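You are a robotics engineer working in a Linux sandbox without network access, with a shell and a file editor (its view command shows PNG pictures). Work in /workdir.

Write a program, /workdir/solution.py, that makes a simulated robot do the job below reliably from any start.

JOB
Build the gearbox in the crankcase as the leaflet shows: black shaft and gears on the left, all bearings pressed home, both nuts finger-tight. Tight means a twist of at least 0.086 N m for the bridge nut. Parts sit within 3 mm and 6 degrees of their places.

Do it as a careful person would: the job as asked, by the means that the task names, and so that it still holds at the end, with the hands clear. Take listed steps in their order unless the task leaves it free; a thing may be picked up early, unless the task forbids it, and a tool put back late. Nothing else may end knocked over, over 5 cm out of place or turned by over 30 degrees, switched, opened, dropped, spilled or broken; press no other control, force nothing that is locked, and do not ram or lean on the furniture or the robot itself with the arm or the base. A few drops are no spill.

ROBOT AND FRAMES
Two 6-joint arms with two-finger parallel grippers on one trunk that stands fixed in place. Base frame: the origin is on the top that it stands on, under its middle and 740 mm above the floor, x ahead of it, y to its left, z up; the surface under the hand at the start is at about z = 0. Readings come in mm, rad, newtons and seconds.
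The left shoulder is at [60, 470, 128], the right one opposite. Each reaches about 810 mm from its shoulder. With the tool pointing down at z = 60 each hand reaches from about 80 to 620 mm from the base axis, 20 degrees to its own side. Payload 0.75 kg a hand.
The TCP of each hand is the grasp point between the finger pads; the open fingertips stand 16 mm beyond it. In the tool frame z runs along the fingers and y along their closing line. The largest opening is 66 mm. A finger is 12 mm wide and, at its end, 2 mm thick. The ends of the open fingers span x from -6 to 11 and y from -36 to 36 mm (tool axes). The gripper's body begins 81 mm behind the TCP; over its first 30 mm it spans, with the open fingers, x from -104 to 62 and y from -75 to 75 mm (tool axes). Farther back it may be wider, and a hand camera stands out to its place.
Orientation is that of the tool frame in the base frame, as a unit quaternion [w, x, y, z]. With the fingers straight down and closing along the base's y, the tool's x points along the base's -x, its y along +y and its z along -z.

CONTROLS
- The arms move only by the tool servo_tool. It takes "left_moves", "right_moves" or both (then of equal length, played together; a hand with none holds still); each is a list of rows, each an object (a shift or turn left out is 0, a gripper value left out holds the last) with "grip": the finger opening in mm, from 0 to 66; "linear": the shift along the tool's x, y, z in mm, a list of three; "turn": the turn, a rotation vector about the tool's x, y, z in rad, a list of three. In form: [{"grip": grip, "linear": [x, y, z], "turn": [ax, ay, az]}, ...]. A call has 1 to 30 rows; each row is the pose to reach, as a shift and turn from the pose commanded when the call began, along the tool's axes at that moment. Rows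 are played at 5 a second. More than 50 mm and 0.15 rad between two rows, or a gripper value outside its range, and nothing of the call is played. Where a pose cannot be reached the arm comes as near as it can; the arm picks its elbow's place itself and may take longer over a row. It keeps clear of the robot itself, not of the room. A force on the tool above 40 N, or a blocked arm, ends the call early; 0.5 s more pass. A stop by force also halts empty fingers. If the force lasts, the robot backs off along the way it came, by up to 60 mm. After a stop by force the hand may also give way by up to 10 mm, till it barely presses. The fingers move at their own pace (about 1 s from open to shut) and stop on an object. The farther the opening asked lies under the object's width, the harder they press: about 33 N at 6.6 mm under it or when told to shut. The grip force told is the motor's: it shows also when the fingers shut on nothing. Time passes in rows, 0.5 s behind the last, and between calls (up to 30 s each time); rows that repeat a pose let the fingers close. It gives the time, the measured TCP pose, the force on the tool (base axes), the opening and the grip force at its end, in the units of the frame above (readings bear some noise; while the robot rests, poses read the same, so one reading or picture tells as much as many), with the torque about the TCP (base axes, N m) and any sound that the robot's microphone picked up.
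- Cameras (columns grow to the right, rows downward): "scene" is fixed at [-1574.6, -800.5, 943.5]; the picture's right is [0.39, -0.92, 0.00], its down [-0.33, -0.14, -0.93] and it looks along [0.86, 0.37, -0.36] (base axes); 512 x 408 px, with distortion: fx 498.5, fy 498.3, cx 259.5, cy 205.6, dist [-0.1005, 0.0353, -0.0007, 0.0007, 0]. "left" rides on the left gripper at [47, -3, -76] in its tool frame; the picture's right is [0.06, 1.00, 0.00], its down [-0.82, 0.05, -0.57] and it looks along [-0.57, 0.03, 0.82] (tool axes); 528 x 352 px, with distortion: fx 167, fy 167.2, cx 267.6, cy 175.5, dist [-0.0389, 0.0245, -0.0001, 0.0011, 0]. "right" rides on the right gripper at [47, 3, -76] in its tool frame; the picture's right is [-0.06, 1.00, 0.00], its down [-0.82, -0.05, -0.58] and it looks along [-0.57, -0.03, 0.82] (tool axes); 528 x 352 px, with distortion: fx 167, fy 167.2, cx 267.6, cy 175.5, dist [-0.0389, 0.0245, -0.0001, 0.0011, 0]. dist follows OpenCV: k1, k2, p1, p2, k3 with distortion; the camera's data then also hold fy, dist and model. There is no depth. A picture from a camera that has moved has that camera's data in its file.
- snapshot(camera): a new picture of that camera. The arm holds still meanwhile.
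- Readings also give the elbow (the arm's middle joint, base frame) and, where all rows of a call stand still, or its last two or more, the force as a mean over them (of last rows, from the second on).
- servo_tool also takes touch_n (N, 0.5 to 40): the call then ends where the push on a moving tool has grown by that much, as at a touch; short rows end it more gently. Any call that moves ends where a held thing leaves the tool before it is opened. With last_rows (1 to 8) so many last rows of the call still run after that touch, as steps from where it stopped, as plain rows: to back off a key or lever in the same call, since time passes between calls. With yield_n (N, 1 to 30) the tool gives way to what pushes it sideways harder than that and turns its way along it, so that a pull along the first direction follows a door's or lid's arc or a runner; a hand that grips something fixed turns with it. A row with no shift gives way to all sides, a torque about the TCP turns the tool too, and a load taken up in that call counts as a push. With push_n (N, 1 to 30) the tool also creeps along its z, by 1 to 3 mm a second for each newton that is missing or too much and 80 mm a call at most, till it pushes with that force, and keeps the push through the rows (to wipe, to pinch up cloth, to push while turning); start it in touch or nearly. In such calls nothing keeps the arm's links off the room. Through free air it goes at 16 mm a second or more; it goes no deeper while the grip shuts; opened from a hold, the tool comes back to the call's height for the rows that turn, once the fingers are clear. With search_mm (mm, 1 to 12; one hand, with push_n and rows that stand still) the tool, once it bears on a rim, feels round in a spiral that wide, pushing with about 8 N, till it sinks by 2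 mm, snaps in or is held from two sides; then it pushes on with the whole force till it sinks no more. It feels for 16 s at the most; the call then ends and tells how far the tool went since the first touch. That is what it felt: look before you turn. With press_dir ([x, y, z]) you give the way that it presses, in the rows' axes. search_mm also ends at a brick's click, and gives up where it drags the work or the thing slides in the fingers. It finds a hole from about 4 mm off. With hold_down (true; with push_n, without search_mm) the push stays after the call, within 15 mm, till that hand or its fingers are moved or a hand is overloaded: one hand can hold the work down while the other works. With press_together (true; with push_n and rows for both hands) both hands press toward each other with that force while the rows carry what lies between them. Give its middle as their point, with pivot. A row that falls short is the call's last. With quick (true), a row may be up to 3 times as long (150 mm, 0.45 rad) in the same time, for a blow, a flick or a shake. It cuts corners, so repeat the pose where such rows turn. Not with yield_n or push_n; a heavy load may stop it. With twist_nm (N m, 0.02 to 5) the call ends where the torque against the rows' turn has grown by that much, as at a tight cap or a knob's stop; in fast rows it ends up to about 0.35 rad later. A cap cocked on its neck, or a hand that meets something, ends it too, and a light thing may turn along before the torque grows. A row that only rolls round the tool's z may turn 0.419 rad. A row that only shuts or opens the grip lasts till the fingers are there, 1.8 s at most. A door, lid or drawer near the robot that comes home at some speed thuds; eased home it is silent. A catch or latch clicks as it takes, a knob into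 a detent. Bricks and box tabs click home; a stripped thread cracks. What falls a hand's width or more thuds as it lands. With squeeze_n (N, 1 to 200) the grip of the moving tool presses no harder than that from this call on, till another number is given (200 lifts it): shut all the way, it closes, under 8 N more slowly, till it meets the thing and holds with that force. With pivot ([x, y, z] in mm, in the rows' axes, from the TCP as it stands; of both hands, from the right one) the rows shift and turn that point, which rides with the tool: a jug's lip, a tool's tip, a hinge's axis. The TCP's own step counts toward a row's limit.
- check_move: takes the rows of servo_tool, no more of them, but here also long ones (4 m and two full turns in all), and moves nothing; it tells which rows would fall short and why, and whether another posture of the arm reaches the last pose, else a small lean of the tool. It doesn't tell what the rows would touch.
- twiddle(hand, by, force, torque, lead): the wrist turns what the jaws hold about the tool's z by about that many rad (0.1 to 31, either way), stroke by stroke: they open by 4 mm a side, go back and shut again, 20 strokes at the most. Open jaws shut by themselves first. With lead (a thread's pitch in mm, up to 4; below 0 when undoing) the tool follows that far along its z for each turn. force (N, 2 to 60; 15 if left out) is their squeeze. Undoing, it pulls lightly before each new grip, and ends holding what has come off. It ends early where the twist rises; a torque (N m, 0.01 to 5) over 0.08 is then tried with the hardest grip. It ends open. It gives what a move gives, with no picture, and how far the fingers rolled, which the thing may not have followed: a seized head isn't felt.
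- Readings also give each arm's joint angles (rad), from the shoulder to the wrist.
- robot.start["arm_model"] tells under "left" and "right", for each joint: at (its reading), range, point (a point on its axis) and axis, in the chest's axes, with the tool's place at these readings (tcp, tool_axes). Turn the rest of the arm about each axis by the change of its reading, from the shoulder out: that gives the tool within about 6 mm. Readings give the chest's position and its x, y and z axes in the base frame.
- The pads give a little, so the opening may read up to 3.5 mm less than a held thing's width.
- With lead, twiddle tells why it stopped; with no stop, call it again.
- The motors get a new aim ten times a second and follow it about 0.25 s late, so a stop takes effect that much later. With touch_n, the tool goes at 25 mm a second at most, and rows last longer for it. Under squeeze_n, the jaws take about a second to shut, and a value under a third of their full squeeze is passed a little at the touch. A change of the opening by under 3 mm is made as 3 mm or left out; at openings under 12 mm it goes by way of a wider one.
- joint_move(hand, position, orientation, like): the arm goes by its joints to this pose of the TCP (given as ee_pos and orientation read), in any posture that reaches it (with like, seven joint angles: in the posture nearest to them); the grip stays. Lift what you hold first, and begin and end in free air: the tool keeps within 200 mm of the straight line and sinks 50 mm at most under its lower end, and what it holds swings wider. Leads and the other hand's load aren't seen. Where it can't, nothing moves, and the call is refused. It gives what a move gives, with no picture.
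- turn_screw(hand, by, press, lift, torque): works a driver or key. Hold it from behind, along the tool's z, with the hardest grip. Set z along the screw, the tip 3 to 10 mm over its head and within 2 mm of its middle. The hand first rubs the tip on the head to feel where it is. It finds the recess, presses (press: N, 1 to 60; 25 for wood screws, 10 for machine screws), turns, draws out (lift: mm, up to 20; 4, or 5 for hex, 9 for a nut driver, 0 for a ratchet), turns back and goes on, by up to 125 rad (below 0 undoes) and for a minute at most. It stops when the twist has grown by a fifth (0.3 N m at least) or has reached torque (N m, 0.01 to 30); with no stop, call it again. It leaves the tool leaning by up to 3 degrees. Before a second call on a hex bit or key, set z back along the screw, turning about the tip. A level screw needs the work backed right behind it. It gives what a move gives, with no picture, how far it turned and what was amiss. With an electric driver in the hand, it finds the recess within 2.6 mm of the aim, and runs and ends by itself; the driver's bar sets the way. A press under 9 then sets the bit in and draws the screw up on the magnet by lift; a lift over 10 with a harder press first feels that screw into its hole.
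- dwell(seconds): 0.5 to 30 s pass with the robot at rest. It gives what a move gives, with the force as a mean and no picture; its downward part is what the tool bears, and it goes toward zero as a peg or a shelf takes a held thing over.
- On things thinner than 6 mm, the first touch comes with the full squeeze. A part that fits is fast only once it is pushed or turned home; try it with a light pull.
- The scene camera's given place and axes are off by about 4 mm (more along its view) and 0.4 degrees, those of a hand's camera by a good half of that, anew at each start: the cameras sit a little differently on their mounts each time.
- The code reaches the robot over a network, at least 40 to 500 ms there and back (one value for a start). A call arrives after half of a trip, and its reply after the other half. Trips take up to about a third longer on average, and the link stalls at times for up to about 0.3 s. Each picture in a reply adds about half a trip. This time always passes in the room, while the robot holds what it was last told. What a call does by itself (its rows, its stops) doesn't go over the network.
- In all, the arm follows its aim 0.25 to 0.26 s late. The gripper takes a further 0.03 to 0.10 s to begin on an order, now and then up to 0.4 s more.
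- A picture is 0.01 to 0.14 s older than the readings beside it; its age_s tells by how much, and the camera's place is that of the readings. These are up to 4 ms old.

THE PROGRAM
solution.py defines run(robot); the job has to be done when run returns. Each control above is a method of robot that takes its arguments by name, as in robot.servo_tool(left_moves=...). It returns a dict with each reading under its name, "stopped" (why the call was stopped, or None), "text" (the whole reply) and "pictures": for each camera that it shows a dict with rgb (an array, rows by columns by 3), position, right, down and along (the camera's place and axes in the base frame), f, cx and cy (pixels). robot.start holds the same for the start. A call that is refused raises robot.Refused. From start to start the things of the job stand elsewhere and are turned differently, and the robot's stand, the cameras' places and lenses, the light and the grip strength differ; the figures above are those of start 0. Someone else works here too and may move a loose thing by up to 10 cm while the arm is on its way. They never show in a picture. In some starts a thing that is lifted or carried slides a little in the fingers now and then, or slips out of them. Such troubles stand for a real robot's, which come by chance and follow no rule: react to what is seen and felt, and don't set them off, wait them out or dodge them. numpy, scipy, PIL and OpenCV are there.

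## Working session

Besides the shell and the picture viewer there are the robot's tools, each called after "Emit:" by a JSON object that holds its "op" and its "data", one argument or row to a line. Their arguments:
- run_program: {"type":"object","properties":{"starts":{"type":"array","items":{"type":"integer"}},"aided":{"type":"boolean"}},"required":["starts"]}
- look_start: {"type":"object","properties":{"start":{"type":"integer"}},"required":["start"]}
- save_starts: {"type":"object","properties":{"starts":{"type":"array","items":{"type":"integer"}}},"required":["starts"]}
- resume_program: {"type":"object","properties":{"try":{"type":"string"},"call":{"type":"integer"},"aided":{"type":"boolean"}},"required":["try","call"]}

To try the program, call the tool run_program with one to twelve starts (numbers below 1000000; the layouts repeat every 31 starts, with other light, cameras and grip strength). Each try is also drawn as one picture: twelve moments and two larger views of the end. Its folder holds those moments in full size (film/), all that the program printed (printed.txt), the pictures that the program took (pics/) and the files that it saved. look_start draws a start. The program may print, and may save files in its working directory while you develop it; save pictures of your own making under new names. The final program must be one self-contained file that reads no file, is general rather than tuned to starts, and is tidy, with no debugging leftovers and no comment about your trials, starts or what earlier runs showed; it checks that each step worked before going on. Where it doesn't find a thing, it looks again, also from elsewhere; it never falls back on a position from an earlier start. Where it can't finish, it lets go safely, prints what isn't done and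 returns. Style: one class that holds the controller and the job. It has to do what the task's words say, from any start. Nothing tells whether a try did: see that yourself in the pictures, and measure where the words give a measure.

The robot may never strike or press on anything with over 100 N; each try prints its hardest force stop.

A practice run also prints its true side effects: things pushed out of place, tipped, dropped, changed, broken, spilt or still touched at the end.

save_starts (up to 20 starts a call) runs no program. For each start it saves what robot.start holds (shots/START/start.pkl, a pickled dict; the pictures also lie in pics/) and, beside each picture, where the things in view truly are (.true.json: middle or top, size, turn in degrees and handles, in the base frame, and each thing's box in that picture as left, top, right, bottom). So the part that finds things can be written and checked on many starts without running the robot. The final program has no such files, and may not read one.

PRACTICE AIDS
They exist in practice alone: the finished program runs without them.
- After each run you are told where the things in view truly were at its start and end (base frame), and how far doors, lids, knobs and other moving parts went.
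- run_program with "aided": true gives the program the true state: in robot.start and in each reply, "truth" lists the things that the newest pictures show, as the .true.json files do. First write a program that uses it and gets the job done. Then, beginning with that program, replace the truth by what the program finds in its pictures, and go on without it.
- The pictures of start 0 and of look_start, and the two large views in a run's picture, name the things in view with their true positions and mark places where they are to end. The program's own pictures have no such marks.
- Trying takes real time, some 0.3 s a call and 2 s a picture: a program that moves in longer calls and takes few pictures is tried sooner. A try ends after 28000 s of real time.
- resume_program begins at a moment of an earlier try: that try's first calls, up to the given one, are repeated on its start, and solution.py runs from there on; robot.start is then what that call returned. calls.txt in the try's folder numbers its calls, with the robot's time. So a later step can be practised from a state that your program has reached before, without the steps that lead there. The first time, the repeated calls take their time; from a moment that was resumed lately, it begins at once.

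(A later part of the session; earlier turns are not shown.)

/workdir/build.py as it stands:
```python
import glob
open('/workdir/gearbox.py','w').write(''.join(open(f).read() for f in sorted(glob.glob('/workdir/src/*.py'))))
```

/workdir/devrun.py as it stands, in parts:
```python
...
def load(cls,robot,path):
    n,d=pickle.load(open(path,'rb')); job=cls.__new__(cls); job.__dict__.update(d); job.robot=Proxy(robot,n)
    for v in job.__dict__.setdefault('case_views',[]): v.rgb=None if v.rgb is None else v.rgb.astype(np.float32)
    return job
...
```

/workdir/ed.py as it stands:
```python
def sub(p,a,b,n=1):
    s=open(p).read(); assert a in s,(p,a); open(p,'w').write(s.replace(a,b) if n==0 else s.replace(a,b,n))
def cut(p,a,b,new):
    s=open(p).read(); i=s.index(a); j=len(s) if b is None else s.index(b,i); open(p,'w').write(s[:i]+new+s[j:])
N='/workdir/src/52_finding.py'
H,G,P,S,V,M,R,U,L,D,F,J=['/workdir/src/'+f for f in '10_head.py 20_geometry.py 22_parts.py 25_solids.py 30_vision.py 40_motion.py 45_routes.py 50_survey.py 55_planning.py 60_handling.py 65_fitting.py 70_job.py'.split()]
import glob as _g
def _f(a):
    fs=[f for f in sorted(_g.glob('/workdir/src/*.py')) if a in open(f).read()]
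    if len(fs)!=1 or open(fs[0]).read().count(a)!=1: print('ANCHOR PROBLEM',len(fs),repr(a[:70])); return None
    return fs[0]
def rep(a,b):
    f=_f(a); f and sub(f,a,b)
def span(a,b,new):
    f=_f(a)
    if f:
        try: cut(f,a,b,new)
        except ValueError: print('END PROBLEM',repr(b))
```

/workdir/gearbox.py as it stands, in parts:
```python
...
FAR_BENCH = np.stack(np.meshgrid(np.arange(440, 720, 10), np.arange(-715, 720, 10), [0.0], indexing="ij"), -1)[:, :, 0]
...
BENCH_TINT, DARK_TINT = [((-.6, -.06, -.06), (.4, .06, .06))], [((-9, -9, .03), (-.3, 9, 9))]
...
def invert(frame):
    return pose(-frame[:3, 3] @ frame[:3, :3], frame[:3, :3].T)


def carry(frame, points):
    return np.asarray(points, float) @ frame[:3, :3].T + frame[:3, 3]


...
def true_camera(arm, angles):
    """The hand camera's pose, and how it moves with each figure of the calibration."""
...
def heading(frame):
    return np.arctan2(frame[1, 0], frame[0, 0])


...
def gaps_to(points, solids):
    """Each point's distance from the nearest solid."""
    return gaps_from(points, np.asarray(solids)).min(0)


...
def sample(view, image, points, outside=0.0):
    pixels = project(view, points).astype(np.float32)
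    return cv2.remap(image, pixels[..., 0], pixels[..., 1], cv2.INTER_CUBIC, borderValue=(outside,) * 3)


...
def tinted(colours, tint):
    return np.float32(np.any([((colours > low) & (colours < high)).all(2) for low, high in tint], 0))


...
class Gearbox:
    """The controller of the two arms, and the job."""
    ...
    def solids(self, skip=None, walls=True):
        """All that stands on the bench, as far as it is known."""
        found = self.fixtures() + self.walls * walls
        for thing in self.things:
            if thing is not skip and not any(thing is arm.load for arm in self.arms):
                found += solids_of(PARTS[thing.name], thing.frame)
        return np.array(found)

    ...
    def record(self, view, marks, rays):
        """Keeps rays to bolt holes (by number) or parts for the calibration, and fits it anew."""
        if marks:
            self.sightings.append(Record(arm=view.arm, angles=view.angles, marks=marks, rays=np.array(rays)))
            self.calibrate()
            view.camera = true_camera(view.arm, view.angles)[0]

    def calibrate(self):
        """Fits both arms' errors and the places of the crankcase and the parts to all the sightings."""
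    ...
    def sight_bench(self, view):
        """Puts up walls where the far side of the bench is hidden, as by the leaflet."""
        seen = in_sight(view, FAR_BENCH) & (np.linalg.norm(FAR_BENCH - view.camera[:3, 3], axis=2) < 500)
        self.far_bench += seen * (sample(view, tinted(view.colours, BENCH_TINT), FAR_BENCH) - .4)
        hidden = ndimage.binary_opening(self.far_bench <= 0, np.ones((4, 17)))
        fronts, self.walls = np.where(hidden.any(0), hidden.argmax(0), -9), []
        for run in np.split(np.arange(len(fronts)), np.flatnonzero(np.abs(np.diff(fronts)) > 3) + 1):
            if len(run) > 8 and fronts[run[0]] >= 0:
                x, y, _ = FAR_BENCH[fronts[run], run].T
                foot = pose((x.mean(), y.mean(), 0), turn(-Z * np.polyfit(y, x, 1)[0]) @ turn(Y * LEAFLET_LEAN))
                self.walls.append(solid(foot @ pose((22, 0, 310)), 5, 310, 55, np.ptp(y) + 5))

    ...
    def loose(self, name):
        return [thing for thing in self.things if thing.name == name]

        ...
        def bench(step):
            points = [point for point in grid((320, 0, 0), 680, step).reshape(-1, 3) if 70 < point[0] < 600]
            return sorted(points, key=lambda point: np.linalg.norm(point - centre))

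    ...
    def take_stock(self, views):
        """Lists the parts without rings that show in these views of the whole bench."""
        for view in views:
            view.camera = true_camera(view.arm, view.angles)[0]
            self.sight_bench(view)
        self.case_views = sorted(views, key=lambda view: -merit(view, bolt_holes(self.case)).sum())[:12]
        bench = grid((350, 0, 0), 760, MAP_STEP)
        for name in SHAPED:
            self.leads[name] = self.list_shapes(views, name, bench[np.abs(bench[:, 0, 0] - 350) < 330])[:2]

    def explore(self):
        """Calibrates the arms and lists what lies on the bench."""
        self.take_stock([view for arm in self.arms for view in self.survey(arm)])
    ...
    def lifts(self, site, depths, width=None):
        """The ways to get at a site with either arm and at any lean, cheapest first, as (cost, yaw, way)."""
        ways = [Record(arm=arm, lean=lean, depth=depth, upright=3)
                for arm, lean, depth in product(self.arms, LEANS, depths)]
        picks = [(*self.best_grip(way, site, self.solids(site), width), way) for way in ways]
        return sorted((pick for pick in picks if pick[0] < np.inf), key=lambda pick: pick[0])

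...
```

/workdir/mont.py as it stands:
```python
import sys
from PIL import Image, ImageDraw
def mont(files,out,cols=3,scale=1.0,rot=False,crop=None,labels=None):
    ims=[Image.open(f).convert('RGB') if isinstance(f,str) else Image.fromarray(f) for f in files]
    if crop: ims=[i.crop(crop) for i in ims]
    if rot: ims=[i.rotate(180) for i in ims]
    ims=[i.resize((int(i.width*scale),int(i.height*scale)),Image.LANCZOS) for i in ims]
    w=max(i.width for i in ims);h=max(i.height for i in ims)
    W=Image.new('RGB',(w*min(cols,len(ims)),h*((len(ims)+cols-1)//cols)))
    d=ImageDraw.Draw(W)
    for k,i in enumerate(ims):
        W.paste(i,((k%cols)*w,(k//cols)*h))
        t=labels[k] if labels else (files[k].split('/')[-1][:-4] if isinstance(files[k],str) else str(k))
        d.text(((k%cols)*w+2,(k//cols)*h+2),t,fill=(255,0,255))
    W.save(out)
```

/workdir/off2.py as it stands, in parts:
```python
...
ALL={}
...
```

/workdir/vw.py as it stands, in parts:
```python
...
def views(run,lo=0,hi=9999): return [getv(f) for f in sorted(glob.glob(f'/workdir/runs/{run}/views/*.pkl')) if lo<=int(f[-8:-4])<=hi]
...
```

```bash
cd /workdir; for s in 135 137; do echo == $s; awk '/INJECTED/{f=1} f' runs/060_start$s/log.txt | grep -v "look_at\|sink to\|STATE\|inspect\|BEGIN\|^  \|Traceback" | cut -c1-290 | head -44; done
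```

```text
== 135
347 t=844 INJECTED output shaft at [ 80.3  89.6 129.7]
347 t=844 FAILURE the output shaft slipped in the fingers [([337.0, 79.0, 9.0], 92, -104.0)]
364 t=875   scan output shaft 1
386 t=939   strays 372 output shaft [333.1  83.6   9.1] 18 cpu 23 0.93  [333.9  82.7  11.3] tilt 92 yaw -13 ; 0.79  [333.5  81.2  14.1] tilt 90 yaw 165 ; 0.63  [349.1  69.   57.5] tilt 161 yaw 106 TRUE [([337.0, 79.0, 9.0], 92, -104.0)]
386 t=939   drag output shaft [333.1  83.6   9.1] tilt 92 yaw -14
393 t=978 FAILURE the fingers could not get round the output shaft [([337.0, 81.0, 9.0], 92, -105.0)]
393 t=978   scan output shaft 1
432 t=1077   compare 400 [] TRUE [([337.0, 81.0, 9.0], 92, -105.0)]
443 t=1102   strays 432 output shaft [333.1  83.6  45.4] 125 cpu 292 0.83  [333.6  84.3  13.5] tilt 86 yaw -13 ; 0.72  [333.9  83.8  13.1] tilt 89 yaw 165 ; 0.68  [302.8  88.2  33.7] tilt 136 yaw 1 TRUE [([337.0, 81.0, 9.0], 92, -105.0)]
454 t=1157   strays 443 output shaft [333.6  84.3  13.5] 18 cpu 22 0.91  [333.9  84.3  11.2] tilt 89 yaw -15 ; 0.63  [321.1  84.5  28.8] tilt 52 yaw 169 ; 0.59  [322.   82.6  34.7] tilt 128 yaw 155 TRUE [([337.0, 81.0, 9.0], 92, -105.0)]
465 t=1206   strays 454 output shaft [333.9  84.3  11.2] 18 cpu 22 0.95  [333.8  84.   11.9] tilt 90 yaw -16 ; 0.70  [319.5  84.4  32.1] tilt 55 yaw 167 ; 0.68  [323.2  83.2  33.5] tilt 127 yaw 155 TRUE [([337.0, 81.0, 9.0], 92, -105.0)]
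465 t=1206   drag output shaft [333.9  84.3  11.2] tilt 89 yaw -15
473 t=1244 FAILURE the fingers could not get round the output shaft [([336.0, 83.0, 9.0], 92, -107.0)]
473 t=1244   scan output shaft 1
512 t=1343   compare 480 [] TRUE [([336.0, 83.0, 9.0], 92, -107.0)]
523 t=1368   strays 512 output shaft [333.9  84.3  45.4] 125 cpu 275 0.78  [331.4  88.    9.6] tilt 91 yaw 165 ; 0.75  [333.4  90.1  20.1] tilt 76 yaw -12 ; 0.66  [324.1  86.7  43. ] tilt 179 yaw 40 TRUE [([336.0, 83.0, 9.0], 92, -107.0)]
534 t=1424   strays 523 output shaft [331.4  88.    9.6] 18 cpu 21 0.90  [332.8  86.8  10.1] tilt 92 yaw -18 ; 0.82  [331.8  86.7  10.5] tilt 87 yaw 161 ; 0.61  [314.2  84.6  46.4] tilt 161 yaw 29 TRUE [([336.0, 83.0, 9.0], 92, -107.0)]
545 t=1471   strays 534 output shaft [332.8  86.8  10.1] 18 cpu 17 0.66  [319.1  87.1  30.4] tilt 57 yaw 165 ; 0.64  [317.6  87.3  49.1] tilt 168 yaw 1 ; 0.63  [323.6  85.3  31.1] tilt 127 yaw 152 TRUE [([336.0, 83.0, 9.0], 92, -107.0)]
545 t=1471 FAILURE the fingers could not get round the output shaft [([336.0, 83.0, 9.0], 92, -107.0)]
545 t=1471   scan output shaft 1
585 t=1588   compare 553 [] TRUE [([336.0, 83.0, 9.0], 92, -107.0)]
596 t=1613   strays 585 output shaft [332.8  86.8  45.4] 125 cpu 290 0.70  [375.6 106.1  43.7] tilt 123 yaw -29 ; 0.69  [359.1  60.3  55. ] tilt 104 yaw 1 ; 0.67  [333.4  86.1  53.6] tilt 10 yaw 170 TRUE [([336.0, 83.0, 9.0], 92, -107.0)]
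607 t=1668   strays 596 output shaft [375.6 106.1  43.7] 18 cpu 18 0.72  [375.6 108.4  41.1] tilt 121 yaw -32 ; 0.68  [372.   92.4  44.5] tilt 52 yaw 179 ; 0.59  [377.  123.1  39.5] tilt 66 yaw -94 TRUE [([336.0, 83.0, 9.0], 92, -107.0)]
SystemExit: time cap

615 t=1702 END
== 137
227 t=498 INJECTED output shaft at [106.5  98.  137.6]
227 t=498 FAILURE the output shaft slipped in the fingers [([348.0, 304.0, 17.0], 105, -110.0)]
243 t=525   scan output shaft 1
279 t=619   compare 251 [] TRUE [([348.0, 304.0, 17.0], 105, -110.0)]
291 t=648   strays 279 output shaft [319.9 150.   45.4] 125 cpu 300 0.63  [380.2 119.1  52.7] tilt 33 yaw 63 ; 0.62  [363.7 102.1  41.2] tilt 127 yaw -24 ; 0.57  [380.2 119.3  52.7] tilt 138 yaw -129 TRUE [([348.0, 304.0, 17.0], 105, -110.0)]
302 t=703   strays 291 output shaft [380.2 119.1  52.7] 18 cpu 21 0.65  [380.6 118.1  52.8] tilt 32 yaw 62 ; 0.59  [397.8 125.   65. ] tilt 135 yaw -159 ; 0.56  [401.2 123.7  82.3] tilt 135 yaw 43 TRUE [([348.0, 304.0, 17.0], 105, -110.0)]
313 t=749   strays 302 output shaft [363.7 102.1  41.2] 18 cpu 20 0.66  [364.6 103.4  41.3] tilt 126 yaw -27 ; 0.62  [379.  113.1  45.8] tilt 39 yaw 110 ; 0.60  [368.   83.7  52.1] tilt 29 yaw -109 TRUE [([348.0, 304.0, 17.0], 105, -110.0)]
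324 t=794   strays 313 output shaft [380.2 119.3  52.7] 18 cpu 20 0.57  [384.2 118.9  51.8] tilt 135 yaw -130 ; 0.51  [401.  124.5  81.4] tilt 136 yaw 42 ; 0.50  [367.8 101.7  50.1] tilt 140 yaw -2 TRUE [([348.0, 304.0, 17.0], 105, -110.0)]
324 t=794   scan output shaft 27
335 t=856 take left output shaft [347.2 303.6  17.7] tilt 103 yaw 163 grip yaw 0.00 lean 1.00
338 t=874 FAILURE the output shaft is not where it was [([348.0, 304.0, 17.0], 105, -110.0)]
338 t=874   scan output shaft 1
374 t=968   compare 346 [] TRUE [([348.0, 304.0, 17.0], 105, -110.0)]
383 t=987   strays 374 output shaft [347.2 303.6  45.4] 125 cpu 243 1.08  [347.5 303.6  17.1] tilt 105 yaw 162 ; 0.87  [279.3 276.3  44.8] tilt 29 yaw -80 ; 0.63  [365.  297.7  23. ] tilt 73 yaw -19 TRUE [([348.0, 304.0, 17.0], 105, -110.0)]
392 t=1037   strays 383 output shaft [347.5 303.6  17.1] 18 cpu 18 1.04  [347.4 303.7  17.2] tilt 105 yaw 162 ; 0.64  [347.9 303.8  18.3] tilt 70 yaw -19 ; 0.60  [358.6 288.6  79.1] tilt 52 yaw 89 TRUE [([348.0, 304.0, 17.0], 105, -110.0)]
392 t=1037 take left output shaft [347.4 303.7  17.2] tilt 105 yaw 162 grip yaw -3.14 lean -1.60
400 t=1070   width 16.0
400 t=1070 put_down left output shaft [150.  120.    9.2] tilt 92 yaw 133
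402 t=1074   held [-0.1  0.1 -0.1] [-0.   0.1  0.1] mid [-122.8  -27.8   43.5] [([153.0, 122.0, 43.0], 92, -137.0)]
406 t=1082 take left output shaft [150.8 119.5   9.2] tilt 92 yaw 133 grip yaw 0.00 lean 0.90
414 t=1097   width 16.0
417 t=1105   held [0.7 0.  0.6] [-0.1 -0.6  0.4] mid [  2.6 -19.6 108.6] [([280.0, 131.0, 108.0], 1, -71.0)]
424 t=1112   held [0.  0.1 0.1] [ 0.1  0.  -0.1] mid [ -0.  -19.4  97.1] [([277.0, 132.0, 97.0], 1, -72.0)]
432 t=1121   held [0. 0. 0.] [ 0.  0. -0.] mid [ -1.2 -17.6  98.5] [([276.0, 133.0, 98.0], 1, -72.0)]
451 t=1148 OK fit output shaft -21 cpu 279 [([276.0, 129.0, 80.0], 0, -72.0)]
451 t=1148 take left main shaft [404.8 358.5  49. ] tilt 0 yaw -0 grip yaw -0.26 lean 0.15
460 t=1164   width 16.0
461 t=1168 INJECTED main shaft at [123.  185.8 132.4]
461 t=1168 FAILURE the main shaft slipped in the fingers [([409.0, 325.0, 21.0], 113, -9.0)]
477 t=1194   scan main shaft 1
494 t=1245   strays 485 main shaft [379.  299.   45.4] 125 cpu 186 0.77  [402.5 321.8  30.3] tilt 88 yaw 144 ; 0.53  [415.1 295.4  48.5] tilt 35 yaw -117 ; 0.51  [424.  325.4  52.2] tilt 41 yaw 81 TRUE [([409.0, 325.0, 21.0], 113, -9.0)]
505 t=1298   strays 494 main shaft [402.5 321.8  30.3] 18 cpu 16 0.58  [402.9 321.2  30.1] tilt 92 yaw 143 ; 0.51  [411.6 301.8  45.4] tilt 40 yaw -166 ; 0.43  [420.7 332.2  41.6] tilt 117 yaw -96 TRUE [([409.0, 325.0, 21.0], 113, -9.0)]
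517 t=1345   strays 505 main shaft [319.9 150.   45.4] 125 cpu 232 0.55  [350.9 101.   27.1] tilt 132 yaw -87 ; 0.55  [353.2 106.   48.3] tilt 27 yaw -115 ; 0.49  [261.9 166.8  73.2] tilt 24 yaw -161 TRUE [([409.0, 325.0, 21.0], 113, -9.0)]
517 t=1345   scan main shaft 27
SystemExit: time cap

591 t=1702 END
```

```bash
cd /workdir; cat > t.py <<'E'
from vw import *
import gearbox
def job_at(run,n):
    f=[f for f in sorted(glob.glob(f'/workdir/runs/{run}/state_*.pkl')) if int(f[-8:-4])<=n][-1]
    job=Gearbox.__new__(Gearbox); job.__dict__.update(pickle.load(open(f,'rb'))[1]); return job
def walls(job):
    for w in job.walls:
        F=np.eye(4); F[:3]=w[:12].reshape(3,4); F=invert(F); foot=carry(F,(-w[12]-w[15],0,-w[14])); print('   wall foot',foot.round(0),'yaw %.0f'%np.degrees(heading(F)),'y',(foot[1]-w[13]).round(0),(foot[1]+w[13]).round(0))
for run in sorted(glob.glob('runs/*_start*')):
    s=int(run.split('start')[1]); r=run[5:]
    if s%31==5 and int(r[:3])>=48 and glob.glob(run+'/state_*'):
        f=sorted(glob.glob(run+'/state_*.pkl'))[0]; job=Gearbox.__new__(Gearbox); job.__dict__.update(pickle.load(open(f,'rb'))[1]); print(r); walls(job)
job=job_at('060_start129',149); th=job.loose('output shaft')[0]
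print(job.lifts(th,[46])[:3])
w=job.walls; job.walls=[]; print([(round(c,1),round(y,2),a.arm.side,a.lean) for c,y,a in job.lifts(th,[46])[:5]])
E
python3 t.py; grep -h "take.*output shaft" runs/*_start{5,36,67,98}/log.txt | head; python3 - <<'E'
import json,glob
for f in glob.glob('/workdir/shots/5/**/*.true.json',recursive=True)[:3]:
    d=json.load(open(f)); d=d if isinstance(d,list) else d.get('things',d)
    print([t for t in d if 'leaf' in str(t)])
E
```

```text
050_start36
   wall foot [ 605. -546.    4.] yaw 5 y -668.0 -423.0
   wall foot [503.  -0.   4.] yaw 2 y -208.0 207.0
051_start36
   wall foot [ 605. -546.    4.] yaw 6 y -669.0 -424.0
   wall foot [503.  -0.   4.] yaw 2 y -208.0 207.0
057_start67
   wall foot [ 607. -551.    4.] yaw 7 y -679.0 -424.0
   wall foot [503.  -0.   4.] yaw 1 y -208.0 207.0
058_start98
   wall foot [ 605. -546.    4.] yaw 5 y -668.0 -423.0
   wall foot [503.  -0.   4.] yaw 2 y -208.0 207.0
060_start129
   wall foot [ 607. -551.    4.] yaw 7 y -679.0 -424.0
   wall foot [ 506. -101.    4.] yaw 4 y -208.0 7.0
   wall foot [430. 100.   4.] yaw 0 y 12.0 188.0
[]
[(np.float64(2.0), np.float64(5.5), 'left', 0.5), (np.float64(2.2), np.float64(5.5), 'left', 0.3), (np.float64(2.6), np.float64(1.83), 'left', -0.35), (np.float64(2.7), np.float64(5.76), 'left', 0.7), (np.float64(3.0), np.float64(5.24), 'left', 0.1)]
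185 t=382 take left output shaft [456.4  83.   56. ] tilt 0 yaw -0 grip yaw -0.79 lean 0.45
247 t=473 take left output shaft [456.8  82.   56. ] tilt 0 yaw -0 grip yaw -0.79 lean 0.45
149 t=337 take left output shaft [456.5  83.   56. ] tilt 0 yaw -0 grip yaw -1.05 lean 0.60
150 t=338 take left output shaft [456.5  83.   56. ] tilt 0 yaw -0 grip yaw -1.05 lean 0.60
165 t=358 take left output shaft [456.5  82.3  56. ] tilt 0 yaw -0 grip yaw -1.05 lean 0.60
155 t=360 take left output shaft [456.8  82.9  56. ] tilt 0 yaw -0 grip yaw -1.05 lean 0.60
[]
[]
[]
```

```bash
cd /workdir; for s in 139 140 143 132; do echo == $s; awk '/INJECTED/{f=1} f' runs/060_start$s/log.txt | grep -v "look_at\|sink to\|STATE\|inspect\|BEGIN\|^  \|Traceback\|held" | cut -c1-215 | head -26; done
```

```text
== 139
220 t=554 INJECTED output shaft at [110.8  78.9 134. ]
220 t=554 FAILURE the output shaft slipped in the fingers [([372.0, 310.0, 25.0], 92, -5.0)]
236 t=584   scan output shaft 1
274 t=695   compare 244 [] TRUE [([372.0, 310.0, 25.0], 92, -5.0)]
285 t=723   strays 274 output shaft [270.5  97.4  45.4] 125 cpu 298 0.68  [361.  222.6  50.7] tilt 84 yaw -87 ; 0.64  [176.6 102.6  64. ] tilt 77 yaw 85 ; 0.63  [361.4 213.9  50.6] tilt 106 yaw 75 TRUE [([372.0, 310
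293 t=770   strays 285 output shaft [361.  222.6  50.7] 18 cpu 17 0.67  [362.4 221.7  52.6] tilt 83 yaw -89 ; 0.52  [351.1 209.1  83.3] tilt 169 yaw 40 ; 0.52  [350.2 221.8  20. ] tilt 86 yaw -169 TRUE [([372.0, 310
306 t=824   strays 293 output shaft [176.6 102.6  64. ] 18 cpu 18 0.66  [160.1 121.   43.7] tilt 90 yaw -93 ; 0.65  [160.2 105.9  43. ] tilt 90 yaw 93 ; 0.61  [156.8  86.5  85.8] tilt 20 yaw 92 TRUE [([372.0, 310.0,
314 t=858   strays 306 output shaft [361.4 213.9  50.6] 18 cpu 19 0.65  [353.9 225.2  59.9] tilt 18 yaw -174 ; 0.60  [361.9 215.6  52.2] tilt 107 yaw 75 ; 0.55  [347.3 214.3  76.6] tilt 50 yaw 26 TRUE [([372.0, 310.
314 t=858   scan output shaft 27
340 t=980   strays 333 output shaft [446.5 -44.5   7. ] 18 cpu 15 0.71  [448.3 -43.9   5.8] tilt 91 yaw -100 ; 0.61  [450.2 -26.5   6.1] tilt 91 yaw 85 ; 0.57  [441.9 -60.6  45.4] tilt 19 yaw 110 TRUE [([372.0, 310.
340 t=980 FAILURE the fingers could not get round the output shaft [([372.0, 310.0, 25.0], 92, -5.0)]
340 t=980   scan output shaft 1
356 t=1046   strays 344 output shaft [459.9  52.4   6.4] 18 cpu 17 0.75  [458.7  51.1   8. ] tilt 92 yaw -99 ; 0.63  [458.2  49.3   7.6] tilt 93 yaw 85 ; 0.59  [452.4  33.7  41.7] tilt 33 yaw 99 TRUE [([372.0, 310.0
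356 t=1046 FAILURE the fingers could not get round the output shaft [([372.0, 310.0, 25.0], 92, -5.0)]
356 t=1046   scan output shaft 1
394 t=1175   compare 364 [] TRUE [([372.0, 310.0, 25.0], 92, -5.0)]
401 t=1192   strays 394 output shaft [459.9  52.4  45.4] 125 cpu 188 0.71  [456.1  42.9  22.5] tilt 110 yaw -99 ; 0.69  [447.5 -41.6   7.3] tilt 90 yaw -100 ; 0.67  [457.8  48.5   9.7] tilt 97 yaw 84 TRUE [([372.0, 
413 t=1255   strays 401 output shaft [456.1  42.9  22.5] 18 cpu 15 0.76  [456.3  43.   21.9] tilt 111 yaw -98 ; 0.62  [457.4  40.1   7.5] tilt 90 yaw 86 ; 0.57  [458.8  45.2  51.2] tilt 4 yaw 62 TRUE [([372.0, 310.0
421 t=1290   strays 413 output shaft [447.5 -41.6   7.3] 18 cpu 15 0.72  [448.4 -41.2   6.8] tilt 89 yaw -100 ; 0.62  [450.7 -23.    6. ] tilt 90 yaw 86 ; 0.60  [443.  -55.5  38.5] tilt 41 yaw 95 TRUE [([372.0, 310.
433 t=1340   strays 421 output shaft [457.8  48.5   9.7] 18 cpu 18 0.74  [458.2  48.4   9.4] tilt 95 yaw 85 ; 0.63  [458.   49.7  14.2] tilt 102 yaw -98 ; 0.57  [461.2  54.7  48.4] tilt 1 yaw 62 TRUE [([372.0, 310.0
444 t=1385   strays 433 output shaft [270.5  97.4  45.4] 125 cpu 268 0.64  [364.2 202.7  50.5] tilt 82 yaw -85 ; 0.64  [338.2 164.7  84.6] tilt 42 yaw -123 ; 0.63  [360.  218.8  51.3] tilt 41 yaw 173 TRUE [([372.0, 
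452 t=1432   strays 444 output shaft [364.2 202.7  50.5] 18 cpu 17 0.73  [364.3 202.6  55.1] tilt 81 yaw -87 ; 0.60  [368.4 217.5  20.3] tilt 93 yaw -76 ; 0.50  [359.8 186.8  66.4] tilt 72 yaw 110 TRUE [([372.0, 310
464 t=1481   strays 452 output shaft [338.2 164.7  84.6] 18 cpu 20 0.61  [339.3 168.1  82.5] tilt 43 yaw -126 ; 0.49  [322.4 178.7  92.2] tilt 25 yaw -1 ; 0.46  [357.  180.8  68.2] tilt 113 yaw -58 TRUE [([372.0, 31
472 t=1517   strays 464 output shaft [360.  218.8  51.3] 18 cpu 19 0.64  [357.6 220.3  54.5] tilt 45 yaw 169 ; 0.59  [356.8 231.3  46.6] tilt 129 yaw 90 ; 0.54  [358.  226.5  55. ] tilt 81 yaw -96 TRUE [([372.0, 310
472 t=1517   scan output shaft 27
SystemExit: time cap
== 140
219 t=432 INJECTED output shaft at [148.7  60.2 140.9]
219 t=432 FAILURE the output shaft slipped in the fingers [([494.0, -35.0, 9.0], 92, 12.0)]
236 t=462   scan output shaft 1
245 t=486   strays 241 output shaft [496.  -33.2   8.8] 18 cpu 10 0.86  [494.4 -34.2  11.7] tilt 87 yaw -84 ; 0.67  [492.8 -29.3  17.1] tilt 108 yaw 88 ; 0.61  [486.1 -52.   48.8] tilt 159 yaw 62 TRUE [([494.0, -35.
245 t=486 FAILURE the fingers could not get round the output shaft [([494.0, -35.0, 9.0], 92, 12.0)]
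245 t=486   scan output shaft 1
281 t=581   compare 252 [] TRUE [([494.0, -35.0, 9.0], 92, 12.0)]
284 t=590   strays 281 output shaft [496.  -33.2  45.4] 125 cpu 0  TRUE [([494.0, -35.0, 9.0], 92, 12.0)]
296 t=617   strays 284 output shaft [321.9 -48.8  45.4] 125 cpu 296 0.71  [426.7  57.6  38.1] tilt 74 yaw -75 ; 0.69  [409.2   7.8  69.4] tilt 50 yaw -152 ; 0.62  [401.2  -0.9  76.5] tilt 123 yaw 36 TRUE [([494.0, -
306 t=673   strays 296 output shaft [426.7  57.6  38.1] 18 cpu 19 0.69  [426.9  70.1  33.9] tilt 113 yaw 127 ; 0.68  [424.5  57.1  36.8] tilt 69 yaw -75 ; 0.61  [408.6  52.   97. ] tilt 4 yaw -8 TRUE [([494.0, -35.0
324 t=741   strays 306 output shaft [409.2   7.8  69.4] 18 cpu 22 0.71  [423.1  -5.7 101.7] tilt 15 yaw 116 ; 0.65  [424.2  -9.3  93.2] tilt 160 yaw -51 ; 0.58  [416.4   9.1  64.8] tilt 77 yaw 107 TRUE [([494.0, -35
342 t=812   strays 324 output shaft [401.2  -0.9  76.5] 18 cpu 20 0.61  [405.2   0.   74.8] tilt 126 yaw 39 ; 0.53  [417.   10.2  71.9] tilt 113 yaw -56 ; 0.50  [412.7  12.   84.8] tilt 44 yaw 122 TRUE [([494.0, -35
342 t=812   scan output shaft 27
401 t=1101   strays 395 output shaft [535.1 207.8   7.7] 18 cpu 15 0.74  [535.8 206.9   7.9] tilt 89 yaw -94 ; 0.61  [535.  203.2  10.5] tilt 97 yaw 91 ; 0.61  [535.4 189.1  39.3] tilt 33 yaw 96 TRUE [([494.0, -35.0
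401 t=1101 FAILURE the fingers could not get round the output shaft [([494.0, -35.0, 9.0], 92, 12.0)]
401 t=1101   scan output shaft 1
439 t=1203   compare 408 [] TRUE [([494.0, -35.0, 9.0], 92, 12.0)]
445 t=1213   strays 439 output shaft [535.1 207.8  45.4] 125 cpu 185 0.75  [535.1 201.8  10.4] tilt 85 yaw 93 ; 0.74  [535.7 203.5   8.2] tilt 93 yaw -94 ; 0.65  [550.7 241.5  45.6] tilt 158 yaw 165 TRUE [([494.0, -
451 t=1257   strays 445 output shaft [535.1 201.8  10.4] 18 cpu 13 0.71  [535.6 202.1   8.4] tilt 88 yaw 93 ; 0.69  [535.5 203.8   8.3] tilt 92 yaw -94 ; 0.52  [529.  185.3  47.5] tilt 159 yaw 71 TRUE [([494.0, -35.
458 t=1284   strays 451 output shaft [535.7 203.5   8.2] 18 cpu 13 0.83  [535.9 203.2   7.2] tilt 92 yaw -94 ; 0.62  [534.8 205.3  10.1] tilt 99 yaw 91 ; 0.54  [535.6 190.7  38.2] tilt 37 yaw 94 TRUE [([494.0, -35.0
468 t=1318   strays 458 output shaft [550.7 241.5  45.6] 18 cpu 17 0.75  [551.4 241.9  45.5] tilt 158 yaw 170 ; 0.62  [540.1 240.9  52.8] tilt 2 yaw 23 ; 0.60  [534.9 225.4  23.6] tilt 112 yaw -92 TRUE [([494.0, -35
481 t=1368   strays 468 output shaft [321.9 -48.8  45.4] 125 cpu 265 0.77  [415.1   8.8  65.2] tilt 50 yaw -153 ; 0.70  [426.3  58.   37.8] tilt 74 yaw -75 ; 0.65  [443.7   7.9  58.7] tilt 151 yaw 77 TRUE [([494.0, 
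493 t=1430   strays 481 output shaft [415.1   8.8  65.2] 18 cpu 19 0.61  [413.8   8.5  67. ] tilt 47 yaw -152 ; 0.58  [417.4  -8.8  71.6] tilt 127 yaw -75 ; 0.56  [416.7  15.5  77.8] tilt 126 yaw 102 TRUE [([494.0, 
503 t=1472   strays 493 output shaft [426.3  58.   37.8] 18 cpu 19 0.69  [426.9  70.3  37.5] tilt 115 yaw 127 ; 0.69  [424.6  57.4  36.6] tilt 71 yaw -74 ; 0.61  [443.6  47.4  58.4] tilt 162 yaw 141 TRUE [([494.0, -
509 t=1505   strays 503 output shaft [443.7   7.9  58.7] 18 cpu 10 0.63  [442.5   7.6  57.5] tilt 151 yaw 71 ; 0.56  [424.8  10.9  75.5] tilt 52 yaw 103 ; 0.53  [461.2  25.2  33. ] tilt 71 yaw 132 TRUE [([494.0, -35
509 t=1505   scan output shaft 27
== 143
188 t=435 INJECTED output shaft at [ 97.8 158.7 138.6]
188 t=435 FAILURE the output shaft slipped in the fingers [([385.0, 101.0, 9.0], 92, 162.0)]
205 t=466   scan output shaft 1
245 t=569   compare 213 [] TRUE [([385.0, 101.0, 9.0], 92, 162.0)]
258 t=604   strays 245 output shaft [323.3 -52.6  45.4] 125 cpu 299 0.60  [ 371.4 -126.7   51.8] tilt 27 yaw 104 ; 0.54  [ 371.8 -112.    55.4] tilt 156 yaw -87 ; 0.54  [393.3 -78.4  77.3] tilt 53 yaw -144 TRUE [([3
269 t=660   strays 258 output shaft [ 371.4 -126.7   51.8] 18 cpu 22 0.58  [ 370.  -126.6   47.6] tilt 29 yaw 112 ; 0.51  [ 356.4 -143.7   86.6] tilt 143 yaw -166 ; 0.48  [ 355.8 -145.6   20.3] tilt 101 yaw 32 TRUE 
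269 t=660   scan output shaft 27
280 t=721 take left output shaft [388.   97.6  12. ] tilt 95 yaw -105 grip yaw 0.00 lean 1.90
287 t=744   width 16.1
287 t=744 put_down left output shaft [150.  120.    9.2] tilt 92 yaw -99
293 t=755 take left output shaft [152.1 118.6   9.2] tilt 92 yaw -99 grip yaw 0.00 lean 1.00
300 t=766   width 16.1
319 t=800 OK fit output shaft -21 cpu 362 [([276.0, -71.0, 80.0], 0, -64.0)]
319 t=800 take left main shaft [561.2 158.5  41.5] tilt 0 yaw -0 grip yaw -0.79 lean 0.75
329 t=819   width 16.1
331 t=829 INJECTED main shaft at [ 66.5 148.8 250.9]
331 t=829 FAILURE the main shaft slipped in the fingers [([275.0, 165.0, 11.0], 97, -123.0)]
348 t=860   scan main shaft 1
369 t=926   strays 356 main shaft [323.3 -52.6  45.4] 125 cpu 241 0.59  [ 348.8 -102.4   30.2] tilt 127 yaw -102 ; 0.56  [264.2 -37.2  70.3] tilt 27 yaw -157 ; 0.54  [ 351.  -111.4   35. ] tilt 71 yaw 96 TRUE [([275
380 t=982   strays 369 main shaft [ 348.8 -102.4   30.2] 18 cpu 19 0.67  [ 347.8 -101.1   26.3] tilt 127 yaw -104 ; 0.52  [ 362.6 -107.8   41.1] tilt 52 yaw -69 ; 0.51  [ 365.  -116.4   45.5] tilt 39 yaw 42 TRUE [([
391 t=1026   strays 380 main shaft [264.2 -37.2  70.3] 18 cpu 20 0.86  [280.3 -25.7  74.5] tilt 10 yaw 72 ; 0.35  [276.2 -28.4  75. ] tilt 170 yaw -53 ; 0.33  [254.4 -37.9  57.9] tilt 55 yaw -164 TRUE [([275.0, 165.
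391 t=1026   scan main shaft 27
518 t=1588   strays 503 main shaft [320.    0.   45.4] 125 cpu 236 0.93  [294.3 126.5  34.6] tilt 38 yaw -79 ; 0.60  [296.7 123.4  40.2] tilt 159 yaw 91 ; 0.49  [348.2 -71.4  76.5] tilt 22 yaw 113 TRUE [([275.0, 165
530 t=1645   strays 518 main shaft [294.3 126.5  34.6] 18 cpu 18 0.71  [276.8 142.4  33.3] tilt 38 yaw 178 ; 0.62  [303.6 130.   33.3] tilt 40 yaw -42 ; 0.55  [278.5 143.   31. ] tilt 131 yaw 1 TRUE [([275.0, 165.0,
542 t=1689   strays 530 main shaft [296.7 123.4  40.2] 18 cpu 17 0.71  [303.1 130.3  33.4] tilt 41 yaw -44 ; 0.66  [278.1 142.   32.4] tilt 35 yaw 178 ; 0.53  [295.4 124.8  38. ] tilt 157 yaw 90 TRUE [([275.0, 165.0
SystemExit: time cap
== 132
174 t=430 INJECTED output shaft at [133.  117.9 135.4]
174 t=430 FAILURE the output shaft slipped in the fingers [([434.0, 197.0, 56.0], 0, -87.0)]
190 t=459   scan output shaft 1
207 t=508   strays 198 output shaft [430.7 198.7  56. ] 18 cpu 19 1.24  [429.9 198.1  56.6] tilt 0 yaw 145 ; 0.58  [433.3 187.   56.2] tilt 161 yaw -54 ; 0.55  [413.9 179.6  53.4] tilt 82 yaw -109 TRUE [([434.0, 197
207 t=508 take left output shaft [429.9 198.1  56.6] tilt 0 yaw 145 grip yaw -3.14 lean 0.45
217 t=547   width 16.0
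234 t=574 OK fit output shaft -21 cpu 30 [([276.0, 30.0, 80.0], 0, -114.0)]
234 t=574 take left main shaft [482.5 348.9  41.5] tilt 0 yaw 0 grip yaw 0.26 lean 0.15
244 t=595   width 16.0
245 t=601 INJECTED main shaft at [ 29.6  24.4 110. ]
245 t=601 FAILURE the main shaft slipped in the fingers [([324.0, 41.0, 42.0], 97, 174.0)]
261 t=632   scan main shaft 1
281 t=699   strays 269 main shaft [317.   51.6  45.4] 125 cpu 246 1.11  [319.8  42.6  42.1] tilt 98 yaw -100 ; 0.66  [326.8  61.2  69.1] tilt 13 yaw -57 ; 0.57  [324.   48.9  38.6] tilt 90 yaw 76 TRUE [([324.0, 41.0
293 t=761   strays 281 main shaft [319.8  42.6  42.1] 18 cpu 20 1.12  [319.9  42.4  42.2] tilt 98 yaw -99 ; 0.61  [326.6  51.6  64.8] tilt 35 yaw -80 ; 0.56  [321.7  41.2  47.9] tilt 71 yaw 77 TRUE [([324.0, 41.0, 4
293 t=761   drag main shaft [319.9  42.4  42.2] tilt 98 yaw -99
302 t=804 FAILURE the fingers could not get round the main shaft [([322.0, 62.0, 41.0], 97, 175.0)]
302 t=804   scan main shaft 1
321 t=866   strays 309 main shaft [317.   51.6  45.4] 125 cpu 239 1.21  [317.9  63.1  41.8] tilt 97 yaw -99 ; 0.70  [323.5  72.1  64. ] tilt 36 yaw -83 ; 0.63  [317.9  63.5  41.9] tilt 86 yaw 82 TRUE [([322.0, 62.0,
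333 t=926   strays 321 main shaft [317.9  63.1  41.8] 18 cpu 19 1.19  [317.9  63.6  41.7] tilt 96 yaw -99 ; 0.72  [317.9  63.7  41.6] tilt 84 yaw 81 ; 0.55  [311.   79.   62.7] tilt 35 yaw -139 TRUE [([322.0, 62.0, 
333 t=926 take left main shaft [317.9  63.6  41.7] tilt 96 yaw -99 grip yaw 0.00 lean 1.90
342 t=966 FAILURE the main shaft could not be picked up [([323.0, 62.0, 41.0], 97, 174.0)]
342 t=966   scan main shaft 1
361 t=1026   strays 349 main shaft [317.   51.6  45.4] 125 cpu 240 1.19  [318.3  62.8  41.8] tilt 97 yaw -100 ; 0.65  [318.5  62.9  43.5] tilt 88 yaw 81 ; 0.54  [347.1  20.9  70. ] tilt 3 yaw -44 TRUE [([323.0, 62.0
373 t=1087   strays 361 main shaft [318.3  62.8  41.8] 18 cpu 16 1.20  [318.4  63.1  41.6] tilt 96 yaw -99 ; 0.76  [318.5  63.4  41.6] tilt 84 yaw 81 ; 0.72  [319.9  73.9  64.1] tilt 33 yaw -100 TRUE [([323.0, 62.0,
373 t=1087 take left main shaft [318.4  63.1  41.6] tilt 96 yaw -99 grip yaw 0.00 lean 1.90
381 t=1122   width 16.0
```

```bash
cd /workdir; cat > e2.py <<'E'
from ed import *
rep('''        """Puts up walls where the far side of the bench is hidden, as by the leaflet."""
''','''        """Puts up walls where the far side of the bench is hidden by something unlisted, such as the leaflet."""
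''')
rep('''        self.far_bench += seen * (sample(view, tinted(view.colours, BENCH_TINT), FAR_BENCH) - .4)
''','''        listed = gaps_to(FAR_BENCH + 3 * Z, self.solids(walls=False)) < 6
        self.far_bench += seen * (np.maximum(sample(view, tinted(view.colours, BENCH_TINT), FAR_BENCH), listed) - .4)
''')
rep('''            view.camera = true_camera(view.arm, view.angles)[0]
            self.sight_bench(view)
        self.case_views''','''            view.camera = true_camera(view.arm, view.angles)[0]
        self.case_views''')
rep('''bench[np.abs(bench[:, 0, 0] - 350) < 330])[:2]
''','''bench[np.abs(bench[:, 0, 0] - 350) < 330])[:2]
        for view in views:
            self.sight_bench(view)
''')
E
python3 e2.py; python3 build.py; cat > t_w.py <<'E'
"""walls before / after on all recorded surveys"""
from off2 import *
def desc(job):
    out=''
    for w in job.walls:
        F=np.eye(4); F[:3]=w[:12].reshape(3,4); F=invert(F); foot=carry(F,(-w[12]-w[15],0,-w[14])); out+=' [x%.0f %+.0fdeg y%.0f..%.0f]'%(foot[0],np.degrees(heading(F)),foot[1]-w[13],foot[1]+w[13])
    return out
def restored(s):
    r,n=ALL[s]; f=sorted(glob.glob(f'/workdir/runs/{r}/state_*.pkl'))[0]; job=Gearbox.__new__(Gearbox); job.__dict__.update(pickle.load(open(f,'rb'))[1])
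    vs=views(r,0,n)
    for v in vs: v.arm=job.arms[v.side=='right']; v.camera=true_camera(v.arm,v.angles)[0]
    return job,vs
def one(s):
    job,vs=restored(s); a=desc(job); job.far_bench=job.far_bench*0
    for v in vs: job.sight_bench(v)
    b=desc(job); return '%3d (%2d) %s'%(s,s%31,b)+('' if a==b else '\n      was'+a)
if __name__=='__main__':
    from multiprocessing import Pool
    with Pool(2) as p:
        for o in p.imap(one,sorted(ALL,key=lambda s:(s%31,s))): print(o,flush=True)
E
time python3 t_w.py 2>&1 | cut -c1-150
```

```text
  0 ( 0)  [x604 +3deg y-598..-363] [x517 +3deg y-68..347]
 31 ( 0)  [x603 -1deg y-587..-362] [x517 +3deg y-68..347]
 62 ( 0)  [x604 +3deg y-598..-363] [x517 +3deg y-68..347]
 93 ( 0)  [x603 -2deg y-587..-362] [x518 +3deg y-68..347]
124 ( 0)  [x605 +2deg y-598..-363] [x517 +3deg y-68..347]
  1 ( 1)  [x590 -0deg y-718..-482] [x504 +2deg y-228..197]
 32 ( 1)  [x583 -3deg y-717..-482] [x504 +2deg y-228..197]
 63 ( 1)  [x590 -0deg y-718..-482] [x504 +2deg y-218..197]
 94 ( 1)  [x590 -0deg y-718..-482] [x504 +2deg y-228..197]
125 ( 1)  [x583 -3deg y-717..-482] [x504 +2deg y-228..197]
  2 ( 2)  [x585 -6deg y-497..-262] [x457 +3deg y-88..347]
 33 ( 2)  [x585 -5deg y-507..-262] [x457 +3deg y-88..347]
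      was [x585 -4deg y-507..-262] [x457 +3deg y-88..347]
 64 ( 2)  [x584 -5deg y-497..-262] [x457 +3deg y-88..347]
 95 ( 2)  [x585 -4deg y-507..-262] [x461 +1deg y-88..347]
126 ( 2)  [x588 -9deg y-496..-251] [x457 +3deg y-88..347]
      was [x588 -9deg y-496..-251] [x456 +2deg y-78..347]
  3 ( 3)  [x430 -0deg y-718..-552] [x605 -5deg y-497..-242] [x499 -4deg y-77..358]
      was [x430 -0deg y-718..-552] [x605 -5deg y-497..-242] [x498 -4deg y-67..358]
 34 ( 3)  [x430 -0deg y-718..-552] [x603 -3deg y-497..-252] [x499 -4deg y-77..358]
      was [x430 -0deg y-718..-552] [x603 -3deg y-497..-252] [x499 -4deg y-67..358]
 65 ( 3)  [x430 -0deg y-718..-552] [x603 -3deg y-497..-252] [x499 -4deg y-77..358]
      was [x430 -0deg y-718..-552] [x603 -3deg y-497..-252] [x498 -4deg y-67..358]
 96 ( 3)  [x430 -0deg y-718..-552] [x603 -3deg y-497..-252] [x499 -4deg y-77..358]
      was [x430 -0deg y-718..-552] [x603 -3deg y-497..-252] [x499 -4deg y-67..358]
127 ( 3)  [x430 -0deg y-718..-552] [x603 -3deg y-497..-252] [x499 -4deg y-67..358]
      was [x430 -0deg y-718..-552] [x603 -3deg y-497..-252] [x499 -5deg y-67..358]
  4 ( 4)  [x430 -0deg y-718..-552] [x597 -5deg y-487..-242] [x499 +3deg y-68..357]
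 35 ( 4)  [x430 -0deg y-718..-552] [x606 -6deg y-486..-231] [x498 +4deg y-58..357]
 66 ( 4)  [x430 -0deg y-718..-552] [x599 -9deg y-486..-231] [x498 +3deg y-58..357]
 97 ( 4)  [x430 -0deg y-718..-552] [x606 -6deg y-487..-232] [x499 +4deg y-68..357]
      was [x430 -0deg y-718..-552] [x606 -6deg y-487..-232] [x498 +3deg y-58..357]
128 ( 4)  [x430 -0deg y-718..-552] [x600 -8deg y-486..-231] [x499 +4deg y-68..357]
      was [x430 -0deg y-718..-552] [x600 -8deg y-486..-231] [x498 +4deg y-58..357]
multiprocessing.pool.RemoteTraceback: 
"""
Traceback (most recent call last):
  File "/workdir/t_w.py", line 15, in one
    for v in vs: job.sight_bench(v)
                 ~~~~~~~~~~~~~~~^^^
  File "/workdir/gearbox.py", line 1431, in sight_bench
    self.far_bench += seen * (np.maximum(sample(view, tinted(view.colours, BENCH_TINT), FAR_BENCH), listed) - .4)
ValueError: operands could not be broadcast together with shapes (25,144) (28,144) (25,144) 
"""

The above exception was the direct cause of the following exception:

Traceback (most recent call last):
  File "/workdir/t_w.py", line 20, in <module>
    for o in p.imap(one,sorted(ALL,key=lambda s:(s%31,s))): print(o,flush=True)
             ~~~~~~^^^^^^^^^^^^^^^^^^^^^^^^^^^^^^^^^^^^^^^
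ValueError: operands could not be broadcast together with shapes (25,144) (28,144) (25,144) 
real	0m54.302s
user	1m35.369s
sys	0m4.823s
```

```bash
cd /workdir; sed -i 's/job.far_bench=job.far_bench\*0/job.far_bench=np.zeros(FAR_BENCH.shape[:2])/' t_w.py; sed -i 's/sorted(ALL,key=lambda s:(s%31,s))/sorted((s for s in ALL if s%31>=5),key=lambda s:(s%31,s))/' t_w.py; time python3 t_w.py > v/walls.txt 2>&1; python3 - <<'E'
import re
L=open('/workdir/v/walls.txt').read().split('\n')
P=lambda l:[tuple(map(float,m)) for m in re.findall(r'\[x(\d+) (\S+)deg y(\S+)\.\.(\S+)\]',l)]
ref={}
for i,l in enumerate(L):
    if not l.strip() or 'was' in l: continue
    k=l[5:7]; p=P(l); near=lambda a,b:len(a)==len(b) and all(abs(u[0]-v[0])<8 and abs(u[2]-v[2])<35 and abs(u[3]-v[3])<35 for u,v in zip(a,b))
    was=L[i+1] if 'was' in L[i+1] and not near(P(L[i+1]),p) else None
    if k not in ref or not near(ref[k],p) or was: print(l[:150]); was and print(was[:150])
    ref.setdefault(k,p)
E
```

```text
  5 ( 5)  [x607 +8deg y-679..-424] [x503 +2deg y-208..207]
      was [x623 +0deg y-682..-638] [x593 +0deg y-642..-598] [x593 +0deg y-602..-558] [x593 +0deg y-562..-518] [x593 +0deg y-522..-478] [x603 +0deg y-4
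129 ( 5)  [x607 +7deg y-679..-424] [x503 +2deg y-208..207]
      was [x607 +7deg y-679..-424] [x506 +4deg y-208..7] [x430 +0deg y12..188]
  6 ( 6)  [x591 -1deg y-717..-472] [x500 -4deg y-247..178]
 68 ( 6)  [x583 -3deg y-717..-472] [x500 -4deg y-247..178]
 99 ( 6)  [x583 -3deg y-717..-472] [x499 -4deg y-247..178]
      was [x464 -7deg y-716..179]
130 ( 6)  [x583 -3deg y-717..-472] [x499 -4deg y-247..178]
  7 ( 7)  [x604 -5deg y-497..-252] [x541 +0deg y-28..407]
 38 ( 7)  [x430 -0deg y-718..-552] [x602 -2deg y-497..-262] [x540 -0deg y-18..408]
 69 ( 7)  [x460 +0deg y-718..-552] [x604 -5deg y-497..-252] [x541 +0deg y-28..407]
100 ( 7)  [x430 -0deg y-718..-552] [x602 -2deg y-497..-262] [x541 +0deg y-28..407]
131 ( 7)  [x480 -0deg y-718..-552] [x602 -2deg y-497..-262] [x541 +0deg y-28..408]
  8 ( 8)  [x593 +3deg y-608..-373] [x500 +0deg y-118..308]
  9 ( 9)  [x605 +6deg y-669..-424] [x517 +3deg y-248..177]
 10 (10)  [x604 -1deg y-587..-362] [x484 +2deg y-108..307]
      was [x603 +0deg y-602..-558] [x603 +0deg y-562..-518] [x603 +0deg y-522..-478] [x603 +0deg y-482..-438] [x603 +0deg y-442..-398] [x613 +0deg y-4
 11 (11)  [x603 +3deg y-718..-463] [x463 -1deg y-297..138]
 73 (11)  [x593 -2deg y-717..-462] [x463 -1deg y-297..138]
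 12 (12)  [x591 -1deg y-547..-322] [x440 +0deg y-188..237]
 13 (13)  [x430 -0deg y-718..-552] [x593 -3deg y-497..-252] [x460 -4deg y3..438]
 14 (14)  [x512 +1deg y-398..27] [x430 +0deg y552..718]
 15 (15)  [x543 +2deg y-578..-323] [x452 -5deg y-157..268]
 16 (16)  [x592 -2deg y-717..-472] [x521 -1deg y-167..248]
 17 (17)  [x587 -7deg y-716..-461] [x478 +3deg y-388..27]
 18 (18)  [x604 +1deg y-598..-373] [x480 +0deg y-208..227]
 19 (19)  [x591 -1deg y-717..-482] [x470 -0deg y-308..118]
real	2m17.110s
user	3m59.741s
sys	0m15.971s
```

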